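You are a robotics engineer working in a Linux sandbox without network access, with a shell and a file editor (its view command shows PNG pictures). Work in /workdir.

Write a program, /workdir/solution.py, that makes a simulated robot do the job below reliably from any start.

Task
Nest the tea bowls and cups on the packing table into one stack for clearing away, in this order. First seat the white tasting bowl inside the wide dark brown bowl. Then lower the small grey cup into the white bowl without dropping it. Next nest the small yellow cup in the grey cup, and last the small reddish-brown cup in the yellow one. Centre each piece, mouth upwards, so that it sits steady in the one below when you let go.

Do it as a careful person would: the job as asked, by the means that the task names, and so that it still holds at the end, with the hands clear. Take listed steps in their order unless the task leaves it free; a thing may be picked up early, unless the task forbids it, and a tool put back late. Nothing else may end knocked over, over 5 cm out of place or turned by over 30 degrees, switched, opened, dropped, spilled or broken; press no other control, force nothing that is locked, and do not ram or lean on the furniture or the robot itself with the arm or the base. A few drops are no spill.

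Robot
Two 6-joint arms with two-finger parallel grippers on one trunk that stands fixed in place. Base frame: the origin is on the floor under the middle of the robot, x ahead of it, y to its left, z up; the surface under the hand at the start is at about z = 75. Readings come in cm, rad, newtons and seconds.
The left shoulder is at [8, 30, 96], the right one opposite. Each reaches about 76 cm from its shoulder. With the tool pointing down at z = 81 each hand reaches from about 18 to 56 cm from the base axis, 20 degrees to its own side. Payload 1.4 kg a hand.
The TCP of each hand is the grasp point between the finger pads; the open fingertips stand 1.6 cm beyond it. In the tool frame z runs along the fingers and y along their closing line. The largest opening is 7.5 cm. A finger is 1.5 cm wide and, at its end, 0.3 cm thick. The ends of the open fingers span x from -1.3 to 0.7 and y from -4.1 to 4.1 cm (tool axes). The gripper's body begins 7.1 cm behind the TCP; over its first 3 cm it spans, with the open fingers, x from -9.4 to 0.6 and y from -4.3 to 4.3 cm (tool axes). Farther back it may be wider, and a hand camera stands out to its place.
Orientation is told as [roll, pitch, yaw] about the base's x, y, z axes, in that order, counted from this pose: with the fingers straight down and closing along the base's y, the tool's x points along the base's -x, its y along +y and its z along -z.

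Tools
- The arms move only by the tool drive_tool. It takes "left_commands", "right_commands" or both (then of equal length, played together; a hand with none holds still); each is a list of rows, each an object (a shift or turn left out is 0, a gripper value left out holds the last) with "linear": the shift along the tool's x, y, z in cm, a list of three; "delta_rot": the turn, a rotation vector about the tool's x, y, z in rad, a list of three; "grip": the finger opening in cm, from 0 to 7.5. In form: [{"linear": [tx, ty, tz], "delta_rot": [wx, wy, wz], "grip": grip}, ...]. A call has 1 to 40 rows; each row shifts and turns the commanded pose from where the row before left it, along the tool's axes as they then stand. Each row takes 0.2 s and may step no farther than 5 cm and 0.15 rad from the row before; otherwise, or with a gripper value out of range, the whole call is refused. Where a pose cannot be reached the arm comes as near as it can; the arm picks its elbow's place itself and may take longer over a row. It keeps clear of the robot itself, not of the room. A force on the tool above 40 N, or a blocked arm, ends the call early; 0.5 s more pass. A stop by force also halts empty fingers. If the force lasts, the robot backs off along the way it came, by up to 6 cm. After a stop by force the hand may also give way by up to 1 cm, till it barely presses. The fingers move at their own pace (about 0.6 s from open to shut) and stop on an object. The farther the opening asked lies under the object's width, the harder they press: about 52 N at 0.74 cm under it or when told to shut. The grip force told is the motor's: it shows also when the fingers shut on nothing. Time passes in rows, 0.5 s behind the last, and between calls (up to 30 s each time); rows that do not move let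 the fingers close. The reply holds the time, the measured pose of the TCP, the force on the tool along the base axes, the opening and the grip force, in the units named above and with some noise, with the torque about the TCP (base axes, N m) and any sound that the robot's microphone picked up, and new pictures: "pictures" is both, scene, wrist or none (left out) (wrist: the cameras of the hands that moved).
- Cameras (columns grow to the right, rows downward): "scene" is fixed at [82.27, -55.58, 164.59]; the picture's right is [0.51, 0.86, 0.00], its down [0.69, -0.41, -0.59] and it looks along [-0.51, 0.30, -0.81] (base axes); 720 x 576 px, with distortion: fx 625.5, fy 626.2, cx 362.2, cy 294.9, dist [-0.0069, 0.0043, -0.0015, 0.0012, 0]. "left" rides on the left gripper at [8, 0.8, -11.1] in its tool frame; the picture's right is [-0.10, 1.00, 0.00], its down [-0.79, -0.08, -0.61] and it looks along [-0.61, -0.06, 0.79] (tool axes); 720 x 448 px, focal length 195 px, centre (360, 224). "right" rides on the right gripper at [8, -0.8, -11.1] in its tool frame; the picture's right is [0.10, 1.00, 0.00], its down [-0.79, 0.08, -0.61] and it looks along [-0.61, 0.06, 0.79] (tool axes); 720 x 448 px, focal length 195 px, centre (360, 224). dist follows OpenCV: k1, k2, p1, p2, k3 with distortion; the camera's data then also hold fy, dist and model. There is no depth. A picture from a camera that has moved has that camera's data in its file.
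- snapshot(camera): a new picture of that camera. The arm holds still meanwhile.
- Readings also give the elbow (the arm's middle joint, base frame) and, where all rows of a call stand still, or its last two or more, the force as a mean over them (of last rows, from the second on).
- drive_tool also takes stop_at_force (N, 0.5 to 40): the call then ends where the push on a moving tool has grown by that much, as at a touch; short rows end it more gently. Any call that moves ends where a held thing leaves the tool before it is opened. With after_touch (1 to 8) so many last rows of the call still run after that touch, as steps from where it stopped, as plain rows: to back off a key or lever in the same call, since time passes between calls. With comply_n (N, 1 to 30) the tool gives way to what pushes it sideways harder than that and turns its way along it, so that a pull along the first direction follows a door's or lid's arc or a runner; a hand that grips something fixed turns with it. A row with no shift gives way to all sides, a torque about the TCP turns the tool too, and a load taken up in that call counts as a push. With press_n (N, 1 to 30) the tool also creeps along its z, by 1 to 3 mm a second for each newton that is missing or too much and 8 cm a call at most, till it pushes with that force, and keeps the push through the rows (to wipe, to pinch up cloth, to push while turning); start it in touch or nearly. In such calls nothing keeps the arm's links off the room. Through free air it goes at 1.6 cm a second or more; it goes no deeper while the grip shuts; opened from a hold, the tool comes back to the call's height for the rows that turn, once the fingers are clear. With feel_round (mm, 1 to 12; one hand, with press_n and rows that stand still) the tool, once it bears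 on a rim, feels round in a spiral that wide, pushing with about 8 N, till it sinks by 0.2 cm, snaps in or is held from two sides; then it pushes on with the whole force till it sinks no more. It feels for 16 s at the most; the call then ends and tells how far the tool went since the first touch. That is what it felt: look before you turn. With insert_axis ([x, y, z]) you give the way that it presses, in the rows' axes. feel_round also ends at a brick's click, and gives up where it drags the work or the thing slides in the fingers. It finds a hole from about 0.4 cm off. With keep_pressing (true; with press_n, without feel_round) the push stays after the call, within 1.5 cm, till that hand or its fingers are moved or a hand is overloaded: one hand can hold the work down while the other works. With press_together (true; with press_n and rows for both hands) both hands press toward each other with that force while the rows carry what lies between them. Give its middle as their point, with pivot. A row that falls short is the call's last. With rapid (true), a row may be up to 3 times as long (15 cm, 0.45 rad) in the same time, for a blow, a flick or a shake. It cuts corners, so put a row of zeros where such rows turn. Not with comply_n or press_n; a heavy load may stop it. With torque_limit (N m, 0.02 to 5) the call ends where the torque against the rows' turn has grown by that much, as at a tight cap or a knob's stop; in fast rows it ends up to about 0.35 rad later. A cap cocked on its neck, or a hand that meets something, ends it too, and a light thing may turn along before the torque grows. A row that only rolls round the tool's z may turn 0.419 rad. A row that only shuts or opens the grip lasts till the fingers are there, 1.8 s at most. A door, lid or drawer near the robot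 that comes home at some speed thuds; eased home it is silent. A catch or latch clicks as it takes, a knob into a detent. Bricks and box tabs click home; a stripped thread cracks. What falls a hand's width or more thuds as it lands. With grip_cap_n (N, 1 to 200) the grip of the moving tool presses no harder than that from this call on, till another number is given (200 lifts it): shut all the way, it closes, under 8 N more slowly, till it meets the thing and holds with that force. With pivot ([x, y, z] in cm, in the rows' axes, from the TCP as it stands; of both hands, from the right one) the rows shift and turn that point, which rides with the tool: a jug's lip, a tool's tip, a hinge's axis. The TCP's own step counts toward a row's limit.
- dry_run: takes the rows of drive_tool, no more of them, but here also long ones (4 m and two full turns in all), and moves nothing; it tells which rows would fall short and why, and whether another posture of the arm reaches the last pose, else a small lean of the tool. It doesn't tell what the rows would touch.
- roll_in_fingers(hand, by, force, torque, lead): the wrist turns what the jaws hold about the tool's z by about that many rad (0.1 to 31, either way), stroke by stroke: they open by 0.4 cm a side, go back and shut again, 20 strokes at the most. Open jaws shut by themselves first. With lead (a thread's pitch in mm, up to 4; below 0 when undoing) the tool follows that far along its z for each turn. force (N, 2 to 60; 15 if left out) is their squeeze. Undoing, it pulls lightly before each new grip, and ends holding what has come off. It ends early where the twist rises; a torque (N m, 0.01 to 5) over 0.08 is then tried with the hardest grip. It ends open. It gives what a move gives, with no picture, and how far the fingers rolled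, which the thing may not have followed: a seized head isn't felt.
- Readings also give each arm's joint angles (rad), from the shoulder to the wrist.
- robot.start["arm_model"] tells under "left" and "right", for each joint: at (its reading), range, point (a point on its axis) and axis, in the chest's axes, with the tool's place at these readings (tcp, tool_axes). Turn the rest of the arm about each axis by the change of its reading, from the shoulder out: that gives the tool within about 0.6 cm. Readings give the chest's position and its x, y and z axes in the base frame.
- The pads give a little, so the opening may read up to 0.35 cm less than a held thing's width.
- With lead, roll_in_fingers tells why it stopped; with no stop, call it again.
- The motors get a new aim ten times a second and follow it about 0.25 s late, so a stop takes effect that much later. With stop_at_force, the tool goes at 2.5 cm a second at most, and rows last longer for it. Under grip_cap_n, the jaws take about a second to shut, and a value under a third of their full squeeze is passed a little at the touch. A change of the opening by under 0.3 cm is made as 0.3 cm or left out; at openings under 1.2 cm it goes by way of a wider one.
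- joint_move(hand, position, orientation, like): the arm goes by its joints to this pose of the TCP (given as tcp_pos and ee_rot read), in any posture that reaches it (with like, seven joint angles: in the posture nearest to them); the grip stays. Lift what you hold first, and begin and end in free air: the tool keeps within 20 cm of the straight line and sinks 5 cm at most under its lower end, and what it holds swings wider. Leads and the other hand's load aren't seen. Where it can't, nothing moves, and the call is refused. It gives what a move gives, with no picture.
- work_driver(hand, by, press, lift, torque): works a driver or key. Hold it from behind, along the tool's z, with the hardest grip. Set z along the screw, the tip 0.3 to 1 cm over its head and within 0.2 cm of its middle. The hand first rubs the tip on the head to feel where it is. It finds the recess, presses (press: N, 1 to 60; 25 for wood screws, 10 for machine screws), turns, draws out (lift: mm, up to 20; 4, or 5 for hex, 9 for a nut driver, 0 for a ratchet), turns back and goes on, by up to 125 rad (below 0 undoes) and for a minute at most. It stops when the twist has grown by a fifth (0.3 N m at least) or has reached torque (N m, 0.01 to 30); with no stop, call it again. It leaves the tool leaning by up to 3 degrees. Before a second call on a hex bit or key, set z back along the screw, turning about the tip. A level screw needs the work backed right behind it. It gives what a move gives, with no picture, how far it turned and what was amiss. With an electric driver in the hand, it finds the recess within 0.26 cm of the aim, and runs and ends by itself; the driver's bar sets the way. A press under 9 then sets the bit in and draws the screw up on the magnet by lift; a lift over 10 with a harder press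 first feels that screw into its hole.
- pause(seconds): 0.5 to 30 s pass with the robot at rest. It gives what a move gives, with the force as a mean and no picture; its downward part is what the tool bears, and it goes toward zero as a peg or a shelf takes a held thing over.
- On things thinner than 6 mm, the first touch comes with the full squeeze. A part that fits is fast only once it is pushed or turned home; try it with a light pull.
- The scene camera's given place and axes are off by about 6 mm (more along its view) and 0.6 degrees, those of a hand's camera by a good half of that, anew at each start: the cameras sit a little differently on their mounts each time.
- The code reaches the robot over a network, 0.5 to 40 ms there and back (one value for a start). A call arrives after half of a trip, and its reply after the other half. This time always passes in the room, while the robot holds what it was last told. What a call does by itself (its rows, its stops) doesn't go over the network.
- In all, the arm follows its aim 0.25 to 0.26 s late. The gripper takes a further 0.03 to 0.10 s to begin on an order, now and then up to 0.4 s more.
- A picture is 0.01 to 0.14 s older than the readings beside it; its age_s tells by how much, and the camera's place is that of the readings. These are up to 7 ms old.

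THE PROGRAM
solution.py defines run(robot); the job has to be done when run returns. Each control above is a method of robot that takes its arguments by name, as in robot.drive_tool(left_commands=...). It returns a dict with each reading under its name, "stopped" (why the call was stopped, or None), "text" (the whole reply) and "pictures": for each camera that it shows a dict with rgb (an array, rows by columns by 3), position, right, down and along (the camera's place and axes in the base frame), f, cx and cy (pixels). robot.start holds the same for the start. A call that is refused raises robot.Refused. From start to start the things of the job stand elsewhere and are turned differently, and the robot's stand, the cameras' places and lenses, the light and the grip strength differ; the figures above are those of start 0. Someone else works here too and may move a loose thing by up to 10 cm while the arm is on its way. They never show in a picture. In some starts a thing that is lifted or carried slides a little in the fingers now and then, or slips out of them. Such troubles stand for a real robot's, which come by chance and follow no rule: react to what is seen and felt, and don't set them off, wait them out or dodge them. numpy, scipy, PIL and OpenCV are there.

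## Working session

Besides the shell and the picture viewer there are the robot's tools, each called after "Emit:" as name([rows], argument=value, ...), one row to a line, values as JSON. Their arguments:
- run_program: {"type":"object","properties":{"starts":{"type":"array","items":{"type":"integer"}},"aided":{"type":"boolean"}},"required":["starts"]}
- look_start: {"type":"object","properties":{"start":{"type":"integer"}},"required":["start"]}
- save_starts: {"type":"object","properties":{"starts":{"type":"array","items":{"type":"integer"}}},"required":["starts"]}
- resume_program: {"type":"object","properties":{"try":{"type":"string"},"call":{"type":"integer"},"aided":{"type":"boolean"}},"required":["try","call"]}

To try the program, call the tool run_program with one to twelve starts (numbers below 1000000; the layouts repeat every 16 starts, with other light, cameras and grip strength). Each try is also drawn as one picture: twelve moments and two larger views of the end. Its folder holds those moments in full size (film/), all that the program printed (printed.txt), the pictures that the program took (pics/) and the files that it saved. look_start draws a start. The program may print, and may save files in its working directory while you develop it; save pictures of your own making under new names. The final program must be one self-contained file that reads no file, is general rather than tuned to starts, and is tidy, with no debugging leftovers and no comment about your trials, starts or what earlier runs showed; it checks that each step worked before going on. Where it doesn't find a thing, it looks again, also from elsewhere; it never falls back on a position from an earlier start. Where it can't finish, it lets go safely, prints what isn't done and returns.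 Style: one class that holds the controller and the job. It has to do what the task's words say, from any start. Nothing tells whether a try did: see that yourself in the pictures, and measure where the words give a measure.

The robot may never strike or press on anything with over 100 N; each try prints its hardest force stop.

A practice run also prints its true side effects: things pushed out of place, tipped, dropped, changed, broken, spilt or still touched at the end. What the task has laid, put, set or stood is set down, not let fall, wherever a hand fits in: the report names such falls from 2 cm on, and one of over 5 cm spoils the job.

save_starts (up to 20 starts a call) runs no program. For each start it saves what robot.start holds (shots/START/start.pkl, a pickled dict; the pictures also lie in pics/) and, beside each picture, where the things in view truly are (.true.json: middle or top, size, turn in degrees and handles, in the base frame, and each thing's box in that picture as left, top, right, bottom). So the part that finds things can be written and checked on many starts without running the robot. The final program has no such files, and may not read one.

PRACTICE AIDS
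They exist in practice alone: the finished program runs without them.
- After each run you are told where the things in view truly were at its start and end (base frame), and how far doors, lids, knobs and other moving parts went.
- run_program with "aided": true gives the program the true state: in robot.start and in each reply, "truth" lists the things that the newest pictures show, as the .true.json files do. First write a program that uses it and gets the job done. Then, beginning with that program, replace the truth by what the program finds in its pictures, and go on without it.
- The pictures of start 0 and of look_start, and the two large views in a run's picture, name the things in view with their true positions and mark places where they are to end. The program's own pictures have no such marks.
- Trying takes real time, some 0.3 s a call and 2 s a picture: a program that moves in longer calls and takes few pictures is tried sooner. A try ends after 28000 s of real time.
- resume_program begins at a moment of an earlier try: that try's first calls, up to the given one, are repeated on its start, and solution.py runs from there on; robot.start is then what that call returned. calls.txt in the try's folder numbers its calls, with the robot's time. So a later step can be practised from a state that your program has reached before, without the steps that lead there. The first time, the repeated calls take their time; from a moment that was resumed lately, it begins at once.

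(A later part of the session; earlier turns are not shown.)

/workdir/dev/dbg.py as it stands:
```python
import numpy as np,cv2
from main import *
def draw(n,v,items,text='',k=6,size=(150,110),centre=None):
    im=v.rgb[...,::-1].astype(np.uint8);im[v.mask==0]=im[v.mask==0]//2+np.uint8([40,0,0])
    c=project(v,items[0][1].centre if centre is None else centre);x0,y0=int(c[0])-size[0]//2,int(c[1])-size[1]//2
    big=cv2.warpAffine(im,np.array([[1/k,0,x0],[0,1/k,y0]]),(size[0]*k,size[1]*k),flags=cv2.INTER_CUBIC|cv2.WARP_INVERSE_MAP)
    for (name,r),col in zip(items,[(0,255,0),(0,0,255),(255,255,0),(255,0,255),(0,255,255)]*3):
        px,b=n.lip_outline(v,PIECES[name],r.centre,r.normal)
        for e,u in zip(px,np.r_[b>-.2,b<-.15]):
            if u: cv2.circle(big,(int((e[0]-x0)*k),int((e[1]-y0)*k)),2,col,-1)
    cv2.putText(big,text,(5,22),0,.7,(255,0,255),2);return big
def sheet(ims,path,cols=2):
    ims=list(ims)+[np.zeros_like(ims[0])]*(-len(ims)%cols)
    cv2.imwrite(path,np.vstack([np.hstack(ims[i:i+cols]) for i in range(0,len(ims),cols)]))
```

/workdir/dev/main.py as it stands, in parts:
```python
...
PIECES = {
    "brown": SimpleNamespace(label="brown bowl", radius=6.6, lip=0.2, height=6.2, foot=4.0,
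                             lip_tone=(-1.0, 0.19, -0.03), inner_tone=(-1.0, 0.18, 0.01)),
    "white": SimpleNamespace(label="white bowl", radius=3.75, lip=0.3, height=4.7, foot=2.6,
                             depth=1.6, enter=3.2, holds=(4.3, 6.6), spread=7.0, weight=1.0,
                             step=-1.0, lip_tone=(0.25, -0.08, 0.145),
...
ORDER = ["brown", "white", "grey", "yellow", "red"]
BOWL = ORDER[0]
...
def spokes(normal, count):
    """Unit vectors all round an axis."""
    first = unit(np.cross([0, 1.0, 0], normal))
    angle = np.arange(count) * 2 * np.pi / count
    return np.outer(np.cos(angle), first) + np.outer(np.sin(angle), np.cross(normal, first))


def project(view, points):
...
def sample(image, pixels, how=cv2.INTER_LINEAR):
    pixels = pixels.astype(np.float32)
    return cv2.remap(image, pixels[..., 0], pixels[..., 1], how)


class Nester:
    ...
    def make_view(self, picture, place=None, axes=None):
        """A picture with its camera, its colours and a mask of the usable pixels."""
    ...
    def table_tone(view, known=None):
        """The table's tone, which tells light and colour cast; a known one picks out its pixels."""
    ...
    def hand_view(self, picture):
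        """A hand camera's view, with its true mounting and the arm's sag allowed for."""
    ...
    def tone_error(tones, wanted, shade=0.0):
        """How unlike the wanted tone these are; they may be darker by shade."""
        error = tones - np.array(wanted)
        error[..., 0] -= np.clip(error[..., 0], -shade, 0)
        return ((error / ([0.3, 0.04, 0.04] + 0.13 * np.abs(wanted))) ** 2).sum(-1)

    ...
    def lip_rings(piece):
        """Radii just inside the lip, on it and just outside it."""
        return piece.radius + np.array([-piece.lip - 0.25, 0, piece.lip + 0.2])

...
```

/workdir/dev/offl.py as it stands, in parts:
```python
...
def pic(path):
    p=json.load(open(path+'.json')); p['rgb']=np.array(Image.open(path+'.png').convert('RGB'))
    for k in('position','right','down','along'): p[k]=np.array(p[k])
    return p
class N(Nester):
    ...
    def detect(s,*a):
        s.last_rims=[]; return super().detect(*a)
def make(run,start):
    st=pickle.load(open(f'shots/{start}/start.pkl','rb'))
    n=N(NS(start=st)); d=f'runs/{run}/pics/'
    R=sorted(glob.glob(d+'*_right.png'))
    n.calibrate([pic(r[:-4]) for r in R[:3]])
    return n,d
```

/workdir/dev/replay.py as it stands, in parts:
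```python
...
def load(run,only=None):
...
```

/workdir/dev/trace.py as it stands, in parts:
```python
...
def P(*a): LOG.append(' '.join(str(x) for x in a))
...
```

```bash
cd /workdir; sed -n 225,445p dev/main.py
```

```text
            for edge in (np.c_[front, side * (half + thick), tip - u],
                         np.c_[back, np.full(len(u), side * half), tip - u], np.array(end)):
                pixels = project(camera, edge)
                across = unit(pixels[-1] - pixels[0])[::-1] * [1, -1]
                points += list(edge)
                outward += [across * np.sign(across @ (pixels.mean(0) - inside))] * len(edge)
        points, outward = np.array(points), np.array(outward)

        def cost(shift, width):
            pixels = project(camera, points - self.mount_axes @ shift)
            pairs = np.stack([pixels - width * outward, pixels + width * outward], 1)
            return -np.diff(sample(bright, pairs, cv2.INTER_CUBIC)).mean() / 150

        steps = np.arange(-1, 1.01, 0.1)
        shift = min((np.array([a, b, c]) for a in steps for b in steps for c in steps[::5]),
                    key=lambda s: cost(s, 2))
        for width in (1.5, 0.7):
            simplex = shift + np.vstack([np.zeros(3), np.diag([0.05, 0.05, 0.2])])
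            shift = minimize(cost, shift, args=(width,), method="Nelder-Mead",
                             options=dict(initial_simplex=simplex, xatol=0.003, fatol=1e-4)).x
        if cost(shift, 1.5) < -0.25:
            self.mount = self.mount_told + self.mount_axes @ shift

    # ------------------------------------------------------------------ rims

    @staticmethod
    def tone_error(tones, wanted, shade=0.0):
        """How unlike the wanted tone these are; they may be darker by shade."""
        error = tones - np.array(wanted)
        error[..., 0] -= np.clip(error[..., 0], -shade, 0)
        return ((error / ([0.3, 0.04, 0.04] + 0.13 * np.abs(wanted))) ** 2).sum(-1)

    @staticmethod
    def lip_rings(piece):
        """Radii just inside the lip, on it and just outside it."""
        return piece.radius + np.array([-piece.lip - 0.25, 0, piece.lip + 0.2])

    @staticmethod
    def lip_contrast(name, inside, on, outside):
        """A pale lip stands out on both sides; the dark bowl's does so only from its background."""
        inward, outward = (on - inside)[..., 0], outside - on
        if name == BOWL:
            return np.tanh(np.maximum(outward[..., 0], 0) / 20) - np.tanh(abs(inward) / 20)
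        return np.tanh(np.linalg.norm(outward, axis=-1) / 20) + np.tanh(inward / 12)

    def candidates(self, view, name, centre, normal, span):
        """Places in the rim's plane where a lip of the piece's size and tones shows, best first."""
        piece, cell = PIECES[name], 0.1 if span < 8 else 0.2
        margin, half = int((piece.radius + 1) / cell), int(span / cell)
        steps = np.arange(-half - margin, half + margin + 1) * cell
        first, second = spokes(normal, 4)[:2]
        plane = centre + steps[:, None, None] * first + steps[None, :, None] * second
        pixels = project(view, plane)
        seen, lab, tones = (sample(image, pixels) for image in (view.mask, view.lab, view.tone))
        lip, inner = (np.exp(-self.tone_error(tones, wanted) / 2)
                      for wanted in (piece.lip_tone, piece.inner_tone))

        def at(image, offset):
            i, j = margin + np.round(offset / cell).astype(int)
            return image[i:i + 2 * half + 1, j:j + 2 * half + 1]

        score, count = 0.0, 0.0
        for out in spokes(normal, 36) @ np.array([first, second]).T:
            on = piece.radius * out
            contrast = self.lip_contrast(name, *(at(lab, r * out) for r in self.lip_rings(piece)))
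            usable = at(seen, on) > 250
            score = score + usable * (contrast + 0.5 * at(lip, on) + 0.5 * at(inner, 0.7 * on))
            count = count + usable
        score = (score / np.maximum(count, 18)).astype(np.float32)
        peaks = (score == cv2.dilate(score, np.ones((7, 7), np.uint8))) & (score > 0.4)
        return at(plane, np.zeros(2))[peaks][np.argsort(-score[peaks])]

    @staticmethod
    def lip_outline(view, piece, centre, normal):
        """Pixels of a rim's outer, then inner edge, and how far each lies at the back."""
        out = spokes(normal, 90)
        line = centre + piece.radius * out
        ray = unit(line - view.place)
        across = unit(np.cross(np.cross(normal, out), ray))
        across *= piece.lip * np.sign((across * out).sum(1))[:, None]
        backward = np.arctan2((ray * out).sum(1), -ray @ normal)
        return project(view, np.vstack([line + across, line - across])), backward

    def fit_rim(self, view, name, guess, centre, normal, doubt):
        """Fits a rim, from a guess on, to its outer edge at the back and its inner one in front.

        centre and normal are what is expected; doubt is how far it may differ from them
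        (sideways, in height, in tilt).
        """
        piece, state = PIECES[name], np.r_[guess - centre, 0, 0]
        prior = np.diag(1 / np.array(doubt)[[0, 0, 1, 2, 2]] ** 2)

        def pose(x):
            return centre + x[:3], turn([x[3], x[4], 0]) @ normal

        for width in (5, 4, 3, 2.5, 2, 2):
            pixels, backward = self.lip_outline(view, piece, *pose(state))
            count = len(backward)
            loops = pixels.reshape(2, count, 2)
            along = unit((np.roll(loops, -1, 1) - np.roll(loops, 1, 1)).reshape(-1, 2) + 1e-9)
            out = along[:, ::-1] * [1, -1]
            out *= np.sign(((pixels - pixels.mean(0)) * out).sum(1))[:, None]
            steps = np.arange(-width - 1, width + 1.01, 0.25)
            line = pixels[:, None] + steps[:, None] * out[:, None]
            profile = np.mean([sample(view.lab, line + k * along[:, None], cv2.INTER_CUBIC)
                               for k in (-1.2, 0, 1.2)], 0)
            change, steps = profile[:, 4:] - profile[:, :-4], steps[3:-3]
            edge = np.linalg.norm(change, axis=2)
            if name == BOWL:
                use = np.r_[backward > 0, 0.5 * (backward < -0.15)]
            else:
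                edge[count:] = np.maximum(change[count:, :, 0], 0)
                use = np.r_[np.where(backward > -0.2, 1, 0.15), backward < -0.15]
            whole = max(use.sum(), 1)
            use = use * (sample(view.mask, pixels[:, None])[:, 0] > 250)
            peak = (edge[:, 1:-1] >= edge[:, :-2]) & (edge[:, 1:-1] > edge[:, 2:])
            nearness = np.exp(-0.72 * (steps / width) ** 2)
            best = np.argmax(np.sqrt(edge[:, 1:-1]) * peak * nearness, 1)
            rows = np.arange(2 * count)
            a, b, c = (edge[rows, best + k] for k in range(3))
            offset = steps[best] + 0.125 * np.clip((c - a) / np.maximum(2 * b - a - c, 1e-6), -1, 1)
            weight = use * peak[rows, best] * np.tanh(b / 4) ** 2
            slope = np.array([
                ((self.lip_outline(view, piece, *pose(state + 1e-3 * d))[0] - pixels) * out).sum(1)
                for d in np.eye(5)]).T / 1e-3
            step = np.zeros(5)
            for scale in width / np.array([2, 3, 5, 5]):
                robust = weight / (1 + ((offset - slope @ step) / scale) ** 2) ** 2
                step = np.linalg.solve(slope.T @ (slope * robust[:, None]) + prior,
                                       slope.T @ (robust * offset) - prior @ state)
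            state += step
        agreeing = (weight * (abs(offset - slope @ step) < 0.7)).sum()
        found, axis = pose(state)
        return SimpleNamespace(centre=found, normal=axis, seen=use.sum() / whole,
                               match=agreeing / max(use.sum(), 1), surprise=state @ prior @ state)

    def rate(self, view, name, rim, shade):
        """Adds to a fitted rim how sure it is the piece's, and its rank among other fits."""
        piece = PIECES[name]
        radii = np.r_[self.lip_rings(piece), piece.radius * np.array([0.55, 0.65, 0.75])]
        pixels = project(view, rim.centre + radii[:, None, None] * spokes(rim.normal, 72))
        seen, tones = sample(view.mask, pixels) > 250, sample(view.tone, pixels)
        rim.quality = rim.rank = 0.0
        if rim.seen > 0.25 and seen[1].sum() > 8:
            glaze = self.tone_error(np.median(tones[1][seen[1]], 0), piece.lip_tone, shade)
            if seen[3:].sum() > 8 and name not in self.nested[:-1]:
                glaze += self.tone_error(np.median(tones[3:][seen[3:]], 0), piece.inner_tone, shade)
            contrast = self.lip_contrast(name, *sample(view.lab, pixels[:3]))[seen[1]].mean()
            rim.quality = rim.match - 0.03 * glaze
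            rim.rank = (rim.quality + 0.5 * contrast) * rim.seen ** 0.3 - 0.01 * rim.surprise
        return rim

    def detect(self, view, name, centre, doubt, normal=UP):
        """The piece's rim near where it is expected, or None."""
        span, height_doubt = max(doubt[0], 0.5), doubt[1]
        tracking = span <= 2    # then the piece is under the hand, in its shadow
        middles = [centre] if tracking else self.candidates(view, name, centre, normal, span)[:4]
        guesses = [centre] if tracking else []
        for middle in middles:
            ray = unit(middle - view.place)
            for height in (0, -height_doubt, height_doubt):
                shifted = middle + height * ray / min(ray @ normal, -0.3)
                guesses += list(self.candidates(view, name, shifted, normal, min(span, 2))[:2])
        shade, least = (0.8, 0.42) if tracking else (0.0, 0.5)
        rims = [self.rate(view, name, self.fit_rim(view, name, guess, centre, normal, doubt), shade)
                for guess in guesses]
        return max((rim for rim in rims if rim.quality > least), key=lambda r: r.rank, default=None)

    # ------------------------------------------------------------------ arm

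    def read(self, reply):
        self.tcp = np.array(reply["right_tcp_pos"])
        self.tool = Rotation.from_euler("xyz", reply["right_ee_rot"]).as_matrix() @ TOOL_DOWN
        self.joints = np.array(reply["right_joint angles"])
        self.opening = reply["right_opening"]

    def heading(self, point):
        """The turn about the vertical that takes the arm's plane through a point."""
        x, y = (point - self.joint_points[0])[:2]
        return turn(UP * np.arctan2(y, x))

    def sag_at(self, tcp):
        """The turn from the tool as it reads to the tool as it truly hangs."""
        return turn(self.heading(tcp) @ self.sag)

    def in_room(self, point):
        """Where a point of the tool frame now is."""
        return self.tcp + self.sag_at(self.tcp) @ self.tool @ point

    def forward(self, joints):
        """The TCP, the tool's axes and the Jacobian (turns weighted by a 20 cm lever)."""
        rotation, shift, lines = np.eye(3), np.zeros(3), []
        angles = joints - self.model_joints
        for axis, point, angle in zip(self.joint_axes, self.joint_points, angles):
            lines.append((rotation @ axis, rotation @ point + shift))
            step = turn(axis * angle)
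            shift, rotation = shift + rotation @ (point - step @ point), rotation @ step
        tcp = rotation @ self.model_tcp + shift
        axes, points = np.array(lines).transpose(1, 0, 2)
        jacobian = np.vstack([np.cross(axes, tcp - points).T, 20 * axes.T])
        return tcp, rotation @ self.model_tool, jacobian

    def posture(self, tcp, tool):
        """The joints' angles for a pose, with the elbow bent and all off their stops, or None."""
        low, high = (self.joint_ranges + [0.05, -0.05]).T
        low[3] = LEAST_BEND
        joints = self.joints
        for _ in range(40):
            place, axes, jacobian = self.forward(joints)
            error = np.r_[tcp - place, 20 * turn_of(tool @ axes.T)]
            if np.linalg.norm(error) < 0.01:
                return joints
            step = np.linalg.solve(jacobian.T @ jacobian + 0.2 * np.eye(7), jacobian.T @ error)
            joints = np.clip(joints + step / max(1, abs(step).max() / 0.4), low, high)
        return None

    def carried(self):
        """The point and axis that are steered, in the tool frame: the load's or the fingers'."""
        if self.load:
            return self.load.centre, self.load.normal
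        return FINGERTIPS, np.array([-np.sin(GRIP_LEAN), 0, -np.cos(GRIP_LEAN)])
```

```bash
cd /workdir; head -60 runs/031_start1612/trace.txt | cut -c1-260; cat dev/offl.py; cat tmp/a.py; cat dev/trace.py; cat dev/offc.py
```

```text
   #-1 see brown [ 39.89 -42.73  81.13] d= n=[ 0.6 -0.1] q=0.57 seen=1.00 sag=[0. 0.]
   #-1 see white [ 40.22 -14.19  79.13] d= n=[-0.2  0.2] q=0.89 seen=1.00 sag=[0. 0.]
   #-1 see grey [ 59.57 -25.98  78.07] d= n=[-0.5 -0.1] q=0.87 seen=1.00 sag=[0. 0.]
   #-1 see yellow [ 40.65 -56.47  77.94] d= n=[-0.4 -0.3] q=0.70 seen=1.00 sag=[0. 0.]
   #-1 see red [ 56.48 -48.36  78.06] d= n=[-0.7  0.4] q=0.93 seen=1.00 sag=[0. 0.]
  t=8.4 n=13 pt=[ 33.99 -24.94  92.36] lag=[ 0.   -0.11  0.3 ] lean=16 F=[-0.3 -0.2  1.8] op=7.49
      move [ 6.06 10.68 -6.25] err [-0.1  -0.08 -0.14] tilt [0.7 0. ]
   TRUE [('tasti', [39.2, -13.9, 77.3], 0), ('slop ', [38.6, -42.5, 78.1], 0), ('tea c', [58.8, -25.6, 76.7], 0), ('tea c', [40.1, -56.4, 76.7], 0), ('tea c', [55.9, -48.1, 76.7], 0)]
  t=11.5 n=13 pt=[ 40.29 -14.13  85.9 ] lag=[-0.09 -0.26  0.1 ] lean=17 F=[-4.6 -2.8 -0.3] op=7.49
      move [ 6.23 10.74 -6.36] err [ 0.07  0.06 -0.1 ] tilt [-0.  -0.3]
   TRUE [('tasti', [39.2, -13.9, 77.3], 0), ('slop ', [38.6, -42.5, 78.1], 0), ('tea c', [58.8, -25.6, 76.7], 0), ('tea c', [40.1, -56.4, 76.7], 0), ('tea c', [55.9, -48.1, 76.7], 0)]
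mount [-0.17  0.07  0.6 ] None
PICK ('white',)
  t=13.2 n=5 pt=[ 40.25 -14.15  86.04] lag=[-0.   -0.09 -0.38] lean=17 F=[ 0.7 -0.2 -1.3] op=3.2
      move [-0.07 -0.06  0.1 ] err [0.03 0.04 0.04] tilt [ 0.1 -0.1]
   TRUE [('tasti', [39.2, -13.9, 77.3], 0), ('slop ', [38.6, -42.5, 78.1], 0), ('tea c', [58.8, -25.6, 76.7], 0), ('tea c', [40.1, -56.4, 76.7], 0), ('tea c', [55.9, -48.1, 76.7], 0)]
   #0 see white [ 39.49 -12.18  79.64] d=[-0.72  2.02  0.24] n=[-3.5 -4.5] q=0.92 seen=1.00 sag=[0. 0.]
  t=16.3 n=9 pt=[ 38.9  -12.77  86.  ] lag=[ 0.   -0.15 -0.24] lean=17 F=[2.5 1.3 0.1] op=3.2
      move [-1.15  1.47 -0.01] err [-0.1   0.04  0.  ] tilt [0.3 0.2]
   TRUE [('tasti', [39.2, -13.9, 77.3], 0), ('slop ', [38.6, -42.5, 78.1], 0), ('tea c', [58.8, -25.6, 76.7], 0), ('tea c', [40.1, -56.4, 76.7], 0), ('tea c', [55.9, -48.1, 76.7], 0)]
   #1 see white [ 38.99 -12.72  79.75] d=[-0.01  0.09  0.23] n=[-0.3 -0.1] q=0.88 seen=1.00 sag=[-2.6  5.1]
  t=19.5 n=10 pt=[ 38.92 -12.79  81.17] lag=[0.24 0.06 0.47] lean=17 F=[0.1 0.1 0.5] op=3.2
      move [ 0.06  0.04 -4.75] err [-0.03 -0.06 -0.08] tilt [0.2 0.1]
   TRUE [('tasti', [39.2, -13.9, 77.3], 0), ('slop ', [38.6, -42.5, 78.1], 0), ('tea c', [58.8, -25.6, 76.7], 0), ('tea c', [40.1, -56.4, 76.7], 0), ('tea c', [55.9, -48.1, 76.7], 0)]
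   #2 see white [ 38.93 -12.73  79.69] d=[-0.03 -0.   -0.06] n=[-0.1  0. ] q=0.67 seen=0.84 sag=[-2.6  5.4]
  t=22.3 n=10 pt=[ 38.84 -12.71  78.35] lag=[0.27 0.12 0.51] lean=17 F=[-0.6 -0.9  1. ] op=3.2
      move [ 0.01  0.06 -2.78] err [-0.09  0.02 -0.04] tilt [0.3 0. ]
  t=27.8 grip 7.0 -> 5.3 pt=[ 38.8  -12.76  78.29]
  t=31.1 n=14 pt=[ 38.86 -12.82  89.19] lag=[-0.44 -0.28 -0.9 ] lean=16 F=[ 0.7  0.5 -3.3] op=5.3
      move [0.   0.   9.51] err [-0.06 -0.09 -0.01] tilt [0.2 0.1]
PLACE ('white',)
  t=36.0 n=22 pt=[ 39.85 -42.65  89.12] lag=[-0.24  0.37 -0.2 ] lean=16 F=[-3.3  2.7 -2.3] op=5.34
      move [  1.02 -29.91   0.01] err [-0.03  0.09 -0.08] tilt [0.4 0.1]
   TRUE [('tasti', [39.5, -41.6, 86.6], 0), ('slop ', [38.6, -42.5, 78.1], 0), ('tea c', [58.8, -25.6, 76.7], 0), ('tea c', [40.1, -56.4, 76.7], 0), ('tea c', [55.9, -48.1, 76.7], 0)]
   load white [-0.5   0.05  0.2 ] d [ 0.07  0.09 -0.1 ] 1.4  
   #3 see brown [ 38.83 -43.61  81.67] d=[-1.06 -0.88  0.67] n=[0.1 0.3] q=0.73 seen=0.62 sag=[-2.5  5.4]
  t=39.3 n=7 pt=[ 38.62 -43.8   89.1 ] lag=[-0.41  0.04 -0.67] lean=17 F=[ 3.5 -1.6 -1.2] op=5.34
      move [-0.96 -1.04  0.01] err [-0.22 -0.23 -0.1 ] tilt [0.5 0.1]
   TRUE [('tasti', [38.4, -42.7, 86.3], 1), ('slop ', [38.6, -42.5, 78.1], 0), ('tea c', [58.8, -25.6, 76.7], 0), ('tea c', [40.1, -56.4, 76.7], 0), ('tea c', [55.9, -48.1, 76.7], 0)]
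   load white [-0.5   0.05  0.21] d [-0.    0.    0.01] 0.2  
   #4 see brown [ 38.84 -43.64  81.76] d=[ 0.   -0.07  0.09] n=[0.2 0.2] q=0.71 seen=0.60 sag=[-2.2  5.5]
  t=42.5 n=7 pt=[ 38.83 -44.71  87.36] lag=[-0.17  0.01  0.2 ] lean=17 F=[-0.3  1.3  0.3] op=5.34
      move [ 0.28 -0.81 -1.73] err [-0.07 -0.1   0.  ] tilt [ 0.1 -0.1]
   TRUE [('tasti', [38.6, -43.6, 84.7], 1), ('slop ', [38.6, -42.5, 78.1], 0), ('tea c', [58.8, -25.6, 76.7], 0), ('tea c', [40.1, -56.4, 76.7], 0), ('tea c', [55.9, -48.1, 76.7], 0)]
   load white [-0.49  0.06  0.2 ] d [ 0.01  0.   -0.01] 0.0  
   #5 see brown [ 38.84 -43.68  81.71] d=[-0.02 -0.07 -0.05] n=[0.2 0.2] q=0.72 seen=0.61 sag=[-1.9  5.4]
  t=45.5 n=8 pt=[ 38.88 -44.52  84.82] lag=[-0.13  0.09  0.22] lean=17 F=[-0.1  0.7  1.1] op=5.34
      move [ 0.09  0.04 -2.55] err [-0.03  0.14  0.  ] tilt [0.1 0.1]
   TRUE [('tasti', [38.6, -43.6, 82.2], 1), ('slop ', [38.6, -42.5, 78.1], 0), ('tea c', [58.8, -25.6, 76.7], 0), ('tea c', [40.1, -56.4, 76.7], 0), ('tea c', [55.9, -48.1, 76.7], 0)]
   load white [-0.49  0.05  0.13] d [-0.   -0.   -0.06] 1.6  
   #6 see brown [ 38.97 -43.53  81.71] d=[ 0.11  0.13 -0.  ] n=[0.2 0.2] q=0.65 seen=0.59 sag=[-1.7  5.3]
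  t=49.1 n=11 pt=[ 39.08 -44.45  81.34] lag=[-0.05  0.04  0.11] lean=16 F=[-0.7 -0.9  0.9] op=5.34
      move [ 0.16 -0.   -3.46] err [ 0.06  0.07 -0.08] tilt [ 0.1 -0.2]
  t=50.0 n=2 pt=[ 39.02 -44.49  81.01] lag=[-0.03  0.01  0.12] lean=16 F=[-0.5  0.8  0.1] op=5.34
  t=50.9 n=2 pt=[ 38.98 -44.47  80.75] lag=[-0.13 -0.01  0.06] lean=16 F=[-1.4  0.2  0. ] op=5.34
  t=51.8 n=2 pt=[ 38.99 -44.46  80.6 ] lag=[-0.16  0.02  0.12] lean=16 F=[0.  0.  0.6] op=5.34
  t=52.7 n=2 pt=[ 39.03 -44.45  80.59] lag=[-0.11  0.04  0.3 ] lean=16 F=[-0.2 -0.5  2.5] op=5.34
  t=53.6 n=2 pt=[ 39.02 -44.49  80.58] lag=[-0.08  0.01  0.49] lean=16 F=[-1.  -0.2  3.1] op=5.34
SETDOWN True [ 0.    0.03 -0.14] F [-1.  -0.2  3.1]
  t=54.8 n=3 pt=[ 39.01 -44.51  80.62] lag=[-0.01 -0.02  0.04] lean=16 F=[-1.6  0.9  0.1] op=5.34
import sys,json,glob,pickle
sys.path.insert(0,'dev')
from dbg import *
from PIL import Image
from types import SimpleNamespace as NS
np.set_printoptions(precision=2,suppress=True,linewidth=200)
def pic(path):
    p=json.load(open(path+'.json')); p['rgb']=np.array(Image.open(path+'.png').convert('RGB'))
    for k in('position','right','down','along'): p[k]=np.array(p[k])
    return p
class N(Nester):
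    def rate(s,*a):
        r=super().rate(*a); s.last_rims.append(r); return r
    def detect(s,*a):
        s.last_rims=[]; return super().detect(*a)
def make(run,start):
    st=pickle.load(open(f'shots/{start}/start.pkl','rb'))
    n=N(NS(start=st)); d=f'runs/{run}/pics/'
    R=sorted(glob.glob(d+'*_right.png'))
    n.calibrate([pic(r[:-4]) for r in R[:3]])
    return n,d
import sys; sys.path.insert(0,'dev')
from offl import *
n,d=make('021_start58203',58203)
n.sag=np.radians([-2.1,1.5,0]); n.opening=1.6; n.nested=['brown','white']
ims=[]
for k in ('050','053','057','061'):
    p=pic(d+k+'_right'); v=n.hand_view(p); v.tone=n.make_view(p).tone-np.float32([5.05,.1,-.17])
    for dt in ((5,.5,.012),(5,.5,.05),(5,.15,.05),(5,.15,.012)):
        r=n.detect(v,'grey',np.array([65.8,-17.4,78.2]),dt)
        print(k,dt,r and (r.centre,np.degrees(r.normal[:2]).round(1),round(r.match,2),round(r.quality,2)))
        if dt==(5,.5,.05) and r: ims.append(draw(n,v,[('grey',r)],k,k=6,size=(100,80)))
sheet(ims,'tmp/s.png')


# ---- DEV TRACE ----
import pickle
np.set_printoptions(precision=2, suppress=True, linewidth=200)
LOG=[]
def P(*a): LOG.append(' '.join(str(x) for x in a))
class Traced(Nester):
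    def __init__(s, robot):
        s.moves=[]; s.t=0; s.F=None; s.log=[]; s.truth=None; s.last_rims=[]; super().__init__(robot)
    def read(s, r):
        super().read(r); s.t=r['clock']; s.F=np.array(r['right_contact_force'])
        if r.get('stopped'): P('   !!STOPPED', r['stopped'])
        for k in r:
            if 'sound' in k or 'reach' in k or 'heard' in k: P('   !!',k,r[k])
    def snapshot(s, camera):
        r=s.robot.snapshot(camera=camera); s.truth=r.get('truth')
        if s.truth: P('   TRUE',[(t['name'][:5],t['centre'],t['tilt']) for t in s.truth if t['name'] in('slop bowl','tasting bowl','tea cup')])
        p=r['pictures'][camera]
        if camera=='right' and hasattr(s,'mount_told'):
            d=np.linalg.norm(p['position']-s.tool@s.mount_told-s.tcp)
            if d>.1: P('   !!DRIFT',round(d,2))
        return p
    def drive(s, rows):
        ok=super().drive(rows)
        P(f'  t={s.t:.1f} n={len(rows)} pt={s.in_room(s.carried()[0])} lag={s.tcp-s.aim[0]} lean={np.degrees(tilt(-(s.sag_at(s.tcp)@s.tool)[:,2])):.0f} F={s.F} op={s.opening}')
        return ok
    def move(s, target, direction=UP, *a, **k):
        p0=s.in_room(s.carried()[0]); ok=super().move(target,direction,*a,**k)
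        if not ok: P('   !!MOVE FAILED',target)
        P('      move',target-p0,'err',s.in_room(s.carried()[0])-target,'tilt',np.degrees((s.sag_at(s.tcp)@s.tool@s.carried()[1]-direction)[:2]).round(1)); return ok
    def set_grip(s, o, *a, **k):
        super().set_grip(o,*a,**k); P(f'  t={s.t:.1f} grip {o} -> {s.opening} pt={s.in_room(s.carried()[0])}')
    def set_down(s, seat):
        r=super().set_down(seat); P('SETDOWN',r,s.load and s.in_room(s.load.centre)-seat,'F',s.F); return r
    def calibrate(s, p):
        r=super().calibrate(p); P('mount',s.mount-s.mount_told,r); return r
    def measure_load(s,view):
        s.quiet=True; c,nn=s.load.centre,s.load.normal; super().measure_load(view); s.quiet=False
        dc,dn=s.load.centre-c,np.degrees(np.linalg.norm(s.load.normal-nn))
        P('   load',s.load.name,s.load.centre,'d',dc,round(dn,1),'!!SLIDE' if np.linalg.norm(dc)>.4 or dn>6 else '','!!UNSEEN' if s.load.centre is c else '')
    quiet=False
    def rate(s,*a):
        r=super().rate(*a); s.last_rims.append(r); return r
    def detect(s, view, name, centre, doubt, normal=UP):
        s.last_rims=[]
        rim=super().detect(view,name,centre,doubt,normal)
        if s.quiet: return rim
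        if hasattr(view,'tcp') or s.t>0:
            v={k:x for k,x in vars(view).items() if k not in('lab','tone','rgb')}; v['mask']=cv2.imencode('.png',view.mask)[1]
            if not hasattr(view,'png'): view.png=cv2.imencode('.png',view.rgb.astype(np.uint8))[1]
            v['rgb']=view.png; v['nested']=list(s.nested)
            s.log.append((s.t,v,name,centre,doubt,normal,rim and dict(vars(rim)),s.truth))
        if rim:
            h=f' tool={view.tool.T@(rim.centre-view.tcp)} tn={view.tool.T@rim.normal}' if hasattr(view,'tcp') and s.load and s.load.name==name else ''
            P(f'   #{len(s.log)-1} see {name} {rim.centre} d={rim.centre-centre if doubt[0]<9 else ""} n={np.degrees(rim.normal[:2]).round(1)} q={rim.quality:.2f} seen={rim.seen:.2f}{h} sag={np.degrees(s.sag[:2]).round(1)}')
        else: P(f'   #{len(s.log)-1} NONE {name} {centre} {doubt}',[(round(float(r.match),2),round(float(r.quality),2),round(float(r.seen),2)) for r in s.last_rims][:4])
        return rim
    def let_go(s):
        def tr():
            r=s.robot.snapshot(camera='right').get('truth') or []
            return [t['centre'][:2] for t in r if t['name'] in('slop bowl','tasting bowl','tea cup') and apart(np.array(t['centre']),s.tcp)<5]
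        if s.truth: a=tr()
        super().let_go()
        if s.truth: P('RELEASE',a,tr())
    def pick(s, *a): P('PICK',a); return super().pick(*a)
    def place(s, *a): P('PLACE',a); return super().place(*a)
    def seated(s, name):
        r=super().seated(name); P('SEATED',name,r)
        if SCENE_TEST:
            keep=dict(s.rims); s.nested.append(name); ok=s.sweep(s.scene_view(s.snapshot('scene')),BOWL); s.nested.pop()
            P('SCENE',ok,s.rims[BOWL].centre-keep[BOWL].centre); s.rims=keep
        return r
SCENE_TEST=False
def run(robot):
    s=Traced(robot)
    try: s.run()
    finally:
        pickle.dump(s.log,open('log.pkl','wb')); open('trace.txt','w').write('\n'.join(LOG))

class Off(Traced):
    off=np.zeros(3)
    def seat(s,name): return super().seat(name)+(s.off if name=='white' else 0)
def run(robot):
    s=Off(robot); s.prepare()
    a=float(robot.start['pictures']['scene']['position'][0])*1000%6.28
    s.off=np.array([np.cos(a),np.sin(a),0])*1.0; print('offset',s.off)
    try:
        s.nest('white'); s.nest('grey'); s.withdraw()
    finally: open('trace.txt','w').write('\n'.join(LOG))
```

View /workdir/runs/031_start1612/pics/043_right.png

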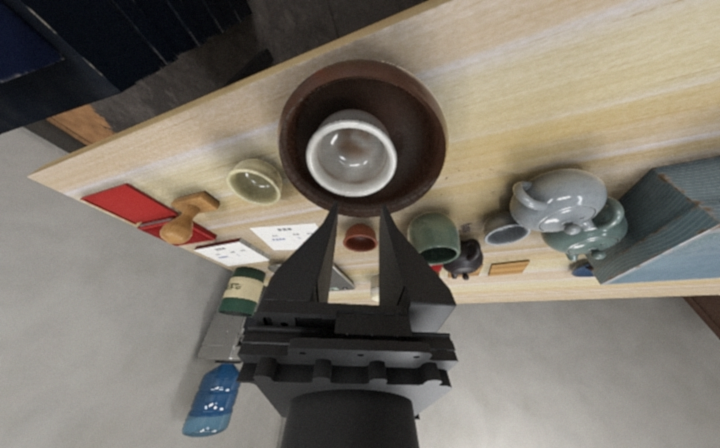

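```bash
cd /workdir; ls shots | tr '\n' ' '; echo; ls runs | tr '\n' ' '; cat dev/dbg.py; ls runs/021_start58203 runs/029*| head -40
```

```text
0 1 10 11 12 13 14 15 16 17 18 19 2 20 21 22 23 24 25 26 27 28 29 3 30 31 32 33 34 35 36 37 38 39 4 40 41 42 43 44 45 46 47 47012 48 49 5 50 51 52 53 54 55 56 57 58 58203 59 6 7 8 9 
002_start0 003_start16 006_start0 007_start1 007_start2 008_start0 008_start8 009_start3 009_start4 009_start8 010_start10 010_start11 010_start12 010_start13 010_start14 010_start15 010_start17 010_start18 010_start5 010_start6 010_start7 010_start9 011_start18 012_start11 012_start18 012_start5 013_start2 013_start6 014_start8 015_start20 015_start24 015_start28 015_start30 015_start35 015_start43 016_start0 017_start0 018_start3 019_start19 019_start24 019_start30 019_start40 020_start1601 020_start1602 020_start1604 020_start1605 020_start1606 020_start1607 020_start1608 020_start1609 020_start1610 020_start1611 020_start1612 020_start1614 021_start123457 021_start32000 021_start32003 021_start32013 021_start32015 021_start47012 021_start47016 021_start58203 021_start58220 021_start70014 021_start81237 021_start90918 022_start47012 022_start58203 024_start47012 025_start47012 026_start47012 027_start58203 028_start58203 029_start1610 029_start1612 029_start24 029_start40 029_start47012 029_start58203 030_start40 030_start47012 031_start1601 031_start1602 031_start1608 031_start1612 import numpy as np,cv2
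from main import *
def draw(n,v,items,text='',k=6,size=(150,110),centre=None):
    im=v.rgb[...,::-1].astype(np.uint8);im[v.mask==0]=im[v.mask==0]//2+np.uint8([40,0,0])
    c=project(v,items[0][1].centre if centre is None else centre);x0,y0=int(c[0])-size[0]//2,int(c[1])-size[1]//2
    big=cv2.warpAffine(im,np.array([[1/k,0,x0],[0,1/k,y0]]),(size[0]*k,size[1]*k),flags=cv2.INTER_CUBIC|cv2.WARP_INVERSE_MAP)
    for (name,r),col in zip(items,[(0,255,0),(0,0,255),(255,255,0),(255,0,255),(0,255,255)]*3):
        px,b=n.lip_outline(v,PIECES[name],r.centre,r.normal)
        for e,u in zip(px,np.r_[b>-.2,b<-.15]):
            if u: cv2.circle(big,(int((e[0]-x0)*k),int((e[1]-y0)*k)),2,col,-1)
    cv2.putText(big,text,(5,22),0,.7,(255,0,255),2);return big
def sheet(ims,path,cols=2):
    ims=list(ims)+[np.zeros_like(ims[0])]*(-len(ims)%cols)
    cv2.imwrite(path,np.vstack([np.hstack(ims[i:i+cols]) for i in range(0,len(ims),cols)]))
runs/021_start58203:
calls.txt
film
film.png
pics
printed.txt
solution.py

runs/029_start1610:
calls.txt
film
film.png
log.pkl
pics
printed.txt
solution.py
trace.txt

runs/029_start1612:
calls.txt
film
film.png
log.pkl
pics
printed.txt
solution.py
trace.txt

runs/029_start24:
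calls.txt
film
film.png
log.pkl
pics
printed.txt
solution.py
trace.txt

runs/029_start40:
calls.txt
```

Emit:
save_starts(starts=[1601,1602,1604,1605,1606,1607,1608,1609,1610,1611,1612,1614])

```text
shots/1601: start.pkl, pics/000_scene.true.json, pics/000_right.true.json, pics/000_left.true.json
shots/1602: start.pkl, pics/000_scene.true.json, pics/000_right.true.json, pics/000_left.true.json
shots/1604: start.pkl, pics/000_scene.true.json, pics/000_right.true.json, pics/000_left.true.json
shots/1605: start.pkl, pics/000_scene.true.json, pics/000_right.true.json, pics/000_left.true.json
shots/1606: start.pkl, pics/000_scene.true.json, pics/000_right.true.json, pics/000_left.true.json
shots/1607: start.pkl, pics/000_scene.true.json, pics/000_right.true.json, pics/000_left.true.json
shots/1608: start.pkl, pics/000_scene.true.json, pics/000_right.true.json, pics/000_left.true.json
shots/1609: start.pkl, pics/000_scene.true.json, pics/000_right.true.json, pics/000_left.true.json
shots/1610: start.pkl, pics/000_scene.true.json, pics/000_right.true.json, pics/000_left.true.json
shots/1611: start.pkl, pics/000_scene.true.json, pics/000_right.true.json, pics/000_left.true.json
shots/1612: start.pkl, pics/000_scene.true.json, pics/000_right.true.json, pics/000_left.true.json
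shots/1614: start.pkl, pics/000_scene.true.json, pics/000_right.true.json, pics/000_left.true.json
```

```bash
cd /workdir; cat > tmp/b.py <<'E'
import sys; sys.path.insert(0,'dev')
from offl import *
n,d=make('031_start1612',1612)
print(n.table_tones)
n.sag=np.radians([-1.7,5.3,0]); n.opening=3.2
for k in ('022','040','043','047','050','053'):
    p=pic(d+k+'_right'); v=n.hand_view(p); raw=n.make_view(p)
    print(k,'table',(raw.tone-v.tone)[100,100])
    r=n.detect(v,'brown',np.array([38.9,-43.6,81.7]),(5,.5,.015))
    if not n.last_rims: continue
    r=max(n.last_rims,key=lambda r:r.match)
    piece=PIECES['brown']
    radii = np.r_[n.lip_rings(piece), piece.radius * np.array([0.55, 0.65, 0.75,.85])]
    pixels = project(v, r.centre + radii[:, None, None] * spokes(r.normal, 72))
    seen, tones = sample(v.mask, pixels) > 250, sample(v.tone, pixels)
    print('  ',r.centre,round(r.match,2),round(r.quality,2),'lip',np.median(tones[1][seen[1]],0),'inner',np.median(tones[3:6][seen[3:6]],0),[np.median(tones[i][seen[i]],0) for i in range(3,7)])
E
python3 tmp/b.py
```

```text
{'scene': array([ 5.06,  0.08, -0.16], dtype=float32), 'right': array([ 5.19,  0.08, -0.17], dtype=float32)}
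022 table [ 5.09  0.09 -0.2 ]
   [ 38.9  -43.58  81.76] 0.61 0.49 lip [-1.23  0.22  0.  ] inner [-0.94  0.13  0.07] [array([-0.88,  0.12,  0.09], dtype=float32), array([-0.87,  0.13,  0.08], dtype=float32), array([-1.01,  0.14,  0.06], dtype=float32), array([-1.08,  0.17,  0.05], dtype=float32)]
040 table [ 5.06  0.1  -0.2 ]
   [ 38.88 -43.6   81.75] 0.83 0.45 lip [-1.08  0.11  0.05] inner [-1.32  0.07  0.1 ] [array([-0.46, -0.03,  0.14], dtype=float32), array([-1.2 ,  0.06,  0.12], dtype=float32), array([-1.63,  0.13,  0.06], dtype=float32), array([-1.49,  0.12,  0.06], dtype=float32)]
043 table [ 5.13  0.09 -0.2 ]
   [ 38.91 -43.42  81.74] 0.81 0.43 lip [-1.09  0.12  0.06] inner [-1.32  0.08  0.1 ] [array([-0.45, -0.04,  0.14], dtype=float32), array([-1.21,  0.05,  0.11], dtype=float32), array([-1.66,  0.13,  0.06], dtype=float32), array([-1.52,  0.13,  0.07], dtype=float32)]
047 table [ 5.09  0.1  -0.21]
   [ 38.82 -43.59  81.74] 0.98 0.47 lip [-0.92  0.09  0.09] inner [-1.31  0.09  0.1 ] [array([-0.12, -0.06,  0.17], dtype=float32), array([-1.23,  0.09,  0.11], dtype=float32), array([-1.59,  0.22,  0.03], dtype=float32), array([-1.47,  0.19,  0.04], dtype=float32)]
050 table [ 5.11  0.09 -0.2 ]
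053 table [ 5.11  0.09 -0.2 ]
   [ 38.86 -43.51  81.62] 0.81 0.46 lip [-1.1   0.11  0.05] inner [-1.34  0.08  0.09] [array([-0.46, -0.04,  0.14], dtype=float32), array([-1.15,  0.04,  0.11], dtype=float32), array([-1.68,  0.14,  0.05], dtype=float32), array([-1.51,  0.13,  0.06], dtype=float32)]
```

```bash
cd /workdir; nproc; cat dev/replay.py | head -50; cat runs/020_start1612/calls.txt | head -20; cat runs/020_start1612/pics/005_right.json; cat shots/1612/pics/000_scene.true.json | head -c 2500; ls runs/*/log.pkl | wc -l
```

```text
2
import sys,pickle,glob
sys.path.insert(0,'dev')
from dbg import *
from types import SimpleNamespace as NS
np.set_printoptions(precision=2,suppress=True,linewidth=200)
class N(Nester):
    def __init__(s): s.nested=[BOWL]; s.last_rims=[]
    def rate(s,*a):
        r=super().rate(*a); s.last_rims.append(r); return r
    def detect(s,*a):
        s.last_rims=[]; return super().detect(*a)
n=N()
def load(run,only=None):
    for k,(t,v,name,centre,doubt,normal,rim,truth) in enumerate(pickle.load(open(f'runs/{run}/log.pkl','rb'))):
        if only is not None and k not in only: continue
        rgb=cv2.imdecode(v['rgb'],-1);pic=dict(rgb=rgb,f=v['focal'][0],fy=v['focal'][1],cx=v['middle'][0],cy=v['middle'][1],dist=v['dist'])
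        w=n.make_view(pic,v['place'],v['axes']);w.mask=cv2.imdecode(v['mask'],-1)
        if 'tcp' in v: w.tcp,w.tool=v['tcp'],v['tool']
        n.nested=v.get('nested',[BOWL])
        w.table=n.table_tone(w);w.tone-=w.table
        yield k,t,w,name,centre,doubt,normal,rim and NS(**rim),truth
1 7.8 s drive_tool
2 7.8 s snapshot
3 11.0 s drive_tool
4 11.0 s snapshot
5 12.7 s drive_tool
6 12.7 s snapshot
7 15.8 s drive_tool
8 15.8 s snapshot
9 18.8 s drive_tool
10 18.8 s snapshot
11 21.4 s drive_tool
12 26.9 s drive_tool
13 30.3 s drive_tool
14 35.2 s drive_tool
15 35.2 s snapshot
16 38.6 s drive_tool
17 38.6 s snapshot
18 42.0 s drive_tool
19 42.0 s snapshot
20 44.9 s drive_tool
{"position": [30.24, -19.69, 95.65], "right": [-0.499, 0.8662, -0.0283], "down": [0.4878, 0.3076, 0.8169], "along": [0.7163, 0.3938, -0.576], "f": 194.6, "cx": 360.0, "cy": 224.0, "age_s": 0.018}{"time_s": 0.0, "things": [{"name": "tasting bowl", "centre": [39.2, -13.9, 77.3], "size": [8.1, 8.1, 4.7], "yaw": 95.0, "tilt": 0, "foot_top_z": [75.0, 79.7], "box": [409, 303, 464, 352]}, {"name": "slop bowl", "centre": [38.6, -42.5, 78.1], "size": [14.0, 14.0, 6.2], "yaw": 159.0, "tilt": 0, "foot_top_z": [75.0, 81.2], "box": [194, 331, 303, 420]}, {"name": "tea cup", "centre": [58.8, -25.6, 76.7], "size": [6.0, 6.0, 3.4], "yaw": 90.0, "tilt": 0, "foot_top_z": [75.0, 78.4], "box": [411, 420, 461, 467]}, {"name": "tea cup", "centre": [40.1, -56.4, 76.7], "size": [6.0, 6.0, 3.4], "yaw": -2.0, "tilt": 0, "foot_top_z": [75.0, 78.4], "box": [124, 401, 173, 446]}, {"name": "tea cup", "centre": [55.9, -48.1, 76.7], "size": [6.0, 6.0, 3.4], "yaw": 68.0, "tilt": 0, "foot_top_z": [75.0, 78.4], "box": [224, 464, 278, 516]}, {"name": "display turntable plug", "centre": [37.0, 44.0, 85.0], "size": [3.6, 4.0, 4.3], "yaw":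 90.0, "tilt": 90, "foot_top_z": [83.0, 87.0], "box": [706, 190, 730, 222]}, {"name": "display turntable cord", "centre": [40.6, 39.8, 76.6], "corners": [[37.9, 43.8, 80.6], [45.1, 32.0, 76.0], [45.1, 32.0, 76.0], [38.8, 44.4, 76.5]], "top_z": 82.0, "box": [687, 221, 715, 272]}, {"name": "turntable plate", "centre": [53.5, 32.0, 79.0], "moves": "turns", "axis": [0.0, 0.0, 1.0], "pivot": [53.5, 32.0, 78.6], "now": -0.0, "shut_open": [0.0, 360.0], "box": [681, 265, 730, 322]}, {"name": "display turntable", "centre": [54.8, 32.0, 76.7], "size": [16.4, 19.0, 3.4], "yaw": 90.0, "tilt": 0, "foot_top_z": [75.0, 78.4], "box": [673, 281, 730, 342]}, {"name": "teapot lid", "centre": [52.5, -22.0, 81.0], "size": [4.7, 4.7, 2.7], "yaw": 122.0, "tilt": 0, "foot_top_z": [79.6, 82.3], "box": [417, 372, 454, 398]}, {"name": "teapot", "centre": [51.9, -22.7, 77.8], "size": [12.1, 8.5, 5.6], "yaw": 52.0, "tilt": 0, "foot_top_z": [75.0, 80.6], "handles": [[48.5, -27.1, 78.4]], "box": [383, 370, 475, 425]}, {"name": "tea cloth", "centre": [41.9, 6.4, 75.1], "corners": [[33.0, -3.2, 75.2], [48.0, -5.8, 75.1], [51.4, 15.6, 75.1], [36.4, 18.2, 75.1]], "top_z": 75.3, "own_corners": [[48.0, -5.8, 75.1], [51.4, 15.6, 75.1], [36.4, 18.2, 75.1], [33.0, -3.2, 75.2]], "lies_open": 1.0, "box": [471, 282, 612, 346]}, {"name": "tea jar", "centre": [56.7, -36.3, 78.3], "size": [7.5, 7.5, 6.6], "yaw": 90.0, "tilt": 0, "foot_top_z": [75.0, 81.6], "box": [316, 416, 380, 486]}, {"name": "kettle base plug", "centre": [37.0, 66.0, 85.0], "size": [3.6, 4.0, 4.3], "yaw": 90.0, "tilt": 90, "fo48
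```

```bash
cd /workdir; cat > dev/tones.py <<'E'
import sys; sys.path.insert(0,'dev')
from offl import *
import os
from multiprocessing import Pool
class M(Nester):
    def __init__(s): s.nested=[BOWL]
n=M()
def tones_of(v,name,r):
    piece=PIECES[name]
    radii = np.r_[piece.radius, piece.radius * np.array([0.55, 0.65, 0.75]), piece.radius*np.array([.8,.88])]
    pixels = project(v, r.centre + radii[:, None, None] * spokes(r.normal, 72))
    seen, tones = sample(v.mask, pixels) > 250, sample(v.tone, pixels)
    f=lambda a,b: np.median(tones[a:b][seen[a:b]],0) if seen[a:b].sum()>8 else np.full(3,np.nan)
    return f(0,1),f(1,4),f(4,6)
def job(run):
    out=[]
    try: L=pickle.load(open(run+'/log.pkl','rb'))
    except Exception as e: return out
    if not os.path.exists(run+'/pics/000_right.json'): return out
    known={c:n.table_tone(n.make_view(pic(run+'/pics/000_'+c))) for c in('scene','right')}
    for k,e in enumerate(L):
        if len(e)!=8: return out
        t,v,name,centre,doubt,normal,rim,truth=e
        if not rim or 'rgb' not in v: continue
        rgb=cv2.imdecode(v['rgb'],-1);p=dict(rgb=rgb,f=v['focal'][0],fy=v['focal'][1],cx=v['middle'][0],cy=v['middle'][1],dist=v['dist'])
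        w=n.make_view(p,v['place'],v['axes']);w.mask=cv2.imdecode(v['mask'],-1)
        cam='right' if 'tcp' in v else 'scene'
        w.tone-=n.table_tone(w,known[cam])
        out.append((run,k,name,cam,doubt[0],len(v.get('nested',[0])),rim['match'],*tones_of(w,name,NS(**rim))))
    return out
if __name__=='__main__':
    runs=sorted(os.path.dirname(p) for p in glob.glob('runs/*/log.pkl'))
    with Pool(2) as P: R=sum(P.map(job,runs,1),[])
    pickle.dump(R,open('tmp/tones.pkl','wb')); print(len(R))
E
time python3 dev/tones.py
cat > tmp/c.py <<'E'
import sys; sys.path.insert(0,'dev')
from offl import *
R=pickle.load(open('tmp/tones.pkl','rb'))
for name in ORDER:
    p=PIECES[name]; print(name,p.lip_tone,p.inner_tone)
    for cam in('right','scene'):
      for tr in(False,True):
        S=[r for r in R if r[2]==name and r[3]==cam and (r[4]<=2)==tr]
        if not S: continue
        lip=np.array([r[7] for r in S]);inn=np.array([r[8] for r in S]);o=np.array([r[9] for r in S])
        g=Nester.tone_error(lip,p.lip_tone,.8*tr); h=np.nan_to_num(Nester.tone_error(inn,p.inner_tone,.8*tr))*np.array([not(name=='brown' and r[5]>1) and not(name!='brown' and r[5]>ORDER.index(name)+1) for r in S])
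        q=np.array([r[6] for r in S])-.03*(g+h)
        print('  ',cam,'track' if tr else 'free ',len(S),'lip',np.nanmean(lip,0),np.nanstd(lip,0),'inner',np.nanmean(inn,0),np.nanstd(inn,0),'outer',np.nanmean(o,0),np.nanstd(o,0),'glaze',np.nanpercentile(g+h,[50,95,100]),'q',np.nanpercentile(q,[0,1,5]))
E
python3 tmp/c.py
```

```text
multiprocessing.pool.RemoteTraceback: 
"""
Traceback (most recent call last):
  File "/workdir/dev/tones.py", line 24, in job
    if not rim or 'rgb' not in v: continue
           ^^^
ValueError: The truth value of an array with more than one element is ambiguous. Use a.any() or a.all()
"""

The above exception was the direct cause of the following exception:

Traceback (most recent call last):
  File "/workdir/dev/tones.py", line 33, in <module>
    with Pool(2) as P: R=sum(P.map(job,runs,1),[])
                             ~~~~~^^^^^^^^^^^^
ValueError: The truth value of an array with more than one element is ambiguous. Use a.any() or a.all()

real	0m32.627s
user	0m59.613s
sys	0m2.784s
Traceback (most recent call last):
  File "/workdir/tmp/c.py", line 3, in <module>
    R=pickle.load(open('tmp/tones.pkl','rb'))
                  ~~~~^^^^^^^^^^^^^^^^^^^^^^
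FileNotFoundError: [Errno 2] No such file or directory: 'tmp/tones.pkl'
```

```bash
cd /workdir; sed -i "s/if not rim or 'rgb' not in v: continue/if not isinstance(rim,dict) or not isinstance(v,dict) or 'rgb' not in v or 'match' not in rim: continue/" dev/tones.py; time python3 dev/tones.py 2>&1 | tail -5; python3 tmp/c.py
```

```text
1506
brown (-1.0, 0.19, -0.03) (-1.0, 0.18, 0.01)
   right free  251 lip [-1.23  0.19 -0.  ] [0.13 0.04 0.03] inner [-1.39  0.12  0.06] [0.17 0.05 0.03] outer [-1.58  0.18  0.02] [0.14 0.04 0.02] glaze [ 1.58  8.32 15.15] q [0.31 0.35 0.54]
   right track 187 lip [-1.39  0.22 -0.02] [0.12 0.03 0.03] inner [-1.23  0.09  0.08] [0.16 0.07 0.04] outer [-1.58  0.19  0.01] [0.13 0.05 0.03] glaze [1.27 3.86 6.04] q [0.47 0.52 0.59]
   scene free  14 lip [-1.13  0.15  0.02] [0.14 0.02 0.02] inner [-1.22  0.08  0.06] [0.1  0.05 0.03] outer [-1.39  0.15  0.03] [0.12 0.03 0.02] glaze [1.86 5.45 5.53] q [0.46 0.46 0.48]
white (0.25, -0.08, 0.145) (-0.2, -0.05, 0.105)
   right free  60 lip [ 0.25 -0.09  0.18] [0.05 0.01 0.01] inner [-0.34 -0.05  0.14] [0.08 0.01 0.02] outer [-0.11 -0.07  0.15] [0.06 0.01 0.01] glaze [1.09 2.59 3.83] q [0.72 0.73 0.76]
   right track 248 lip [ 0.08 -0.08  0.17] [0.11 0.01 0.02] inner [-0.59 -0.05  0.13] [0.21 0.01 0.02] outer [-0.47 -0.06  0.14] [0.24 0.01 0.02] glaze [0.43 2.23 5.56] q [0.64 0.7  0.72]
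grey (0.0, -0.09, 0.165) (-0.52, -0.115, 0.195)
   right free  68 lip [ 0.05 -0.12  0.2 ] [0.07 0.01 0.01] inner [-0.58 -0.13  0.22] [0.08 0.01 0.01] outer [-0.42 -0.13  0.22] [0.08 0.01 0.01] glaze [1.1  2.35 3.61] q [0.6  0.64 0.67]
   right track 227 lip [-0.22 -0.11  0.2 ] [0.23 0.02 0.02] inner [-0.86 -0.12  0.22] [0.26 0.02 0.02] outer [-0.76 -0.11  0.21] [0.27 0.02 0.02] glaze [0.73 1.94 3.62] q [0.44 0.5  0.57]
yellow (0.05, -0.05, -0.01) (-0.4, -0.035, -0.085)
   right free  62 lip [ 0.17 -0.07  0.02] [0.04 0.02 0.02] inner [-0.39 -0.04 -0.09] [0.05 0.01 0.01] outer [-0.27 -0.04 -0.08] [0.05 0.01 0.01] glaze [0.7  3.45 4.86] q [0.79 0.79 0.82]
   right track 197 lip [-0.06 -0.05  0.02] [0.19 0.01 0.02] inner [-0.7  -0.03 -0.07] [0.23 0.01 0.02] outer [-0.61 -0.03 -0.07] [0.25 0.01 0.02] glaze [0.8  2.86 5.94] q [0.56 0.57 0.63]
red (-0.55, 0.31, -0.015) (-1.3, 0.5, -0.115)
   right free  59 lip [-0.52  0.34 -0.  ] [0.06 0.01 0.02] inner [-1.37  0.52 -0.11] [0.06 0.01 0.02] outer [-1.19  0.51 -0.1 ] [0.05 0.01 0.03] glaze [0.55 3.05 4.38] q [0.79 0.8  0.83]
   right track 133 lip [-0.83  0.35  0.01] [0.27 0.02 0.02] inner [-1.7   0.53 -0.1 ] [0.24 0.02 0.03] outer [-1.5   0.48 -0.07] [0.25 0.02 0.03] glaze [1.18 2.87 6.27] q [0.69 0.7  0.73]
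real	0m29.081s
user	0m55.343s
sys	0m1.376s
```

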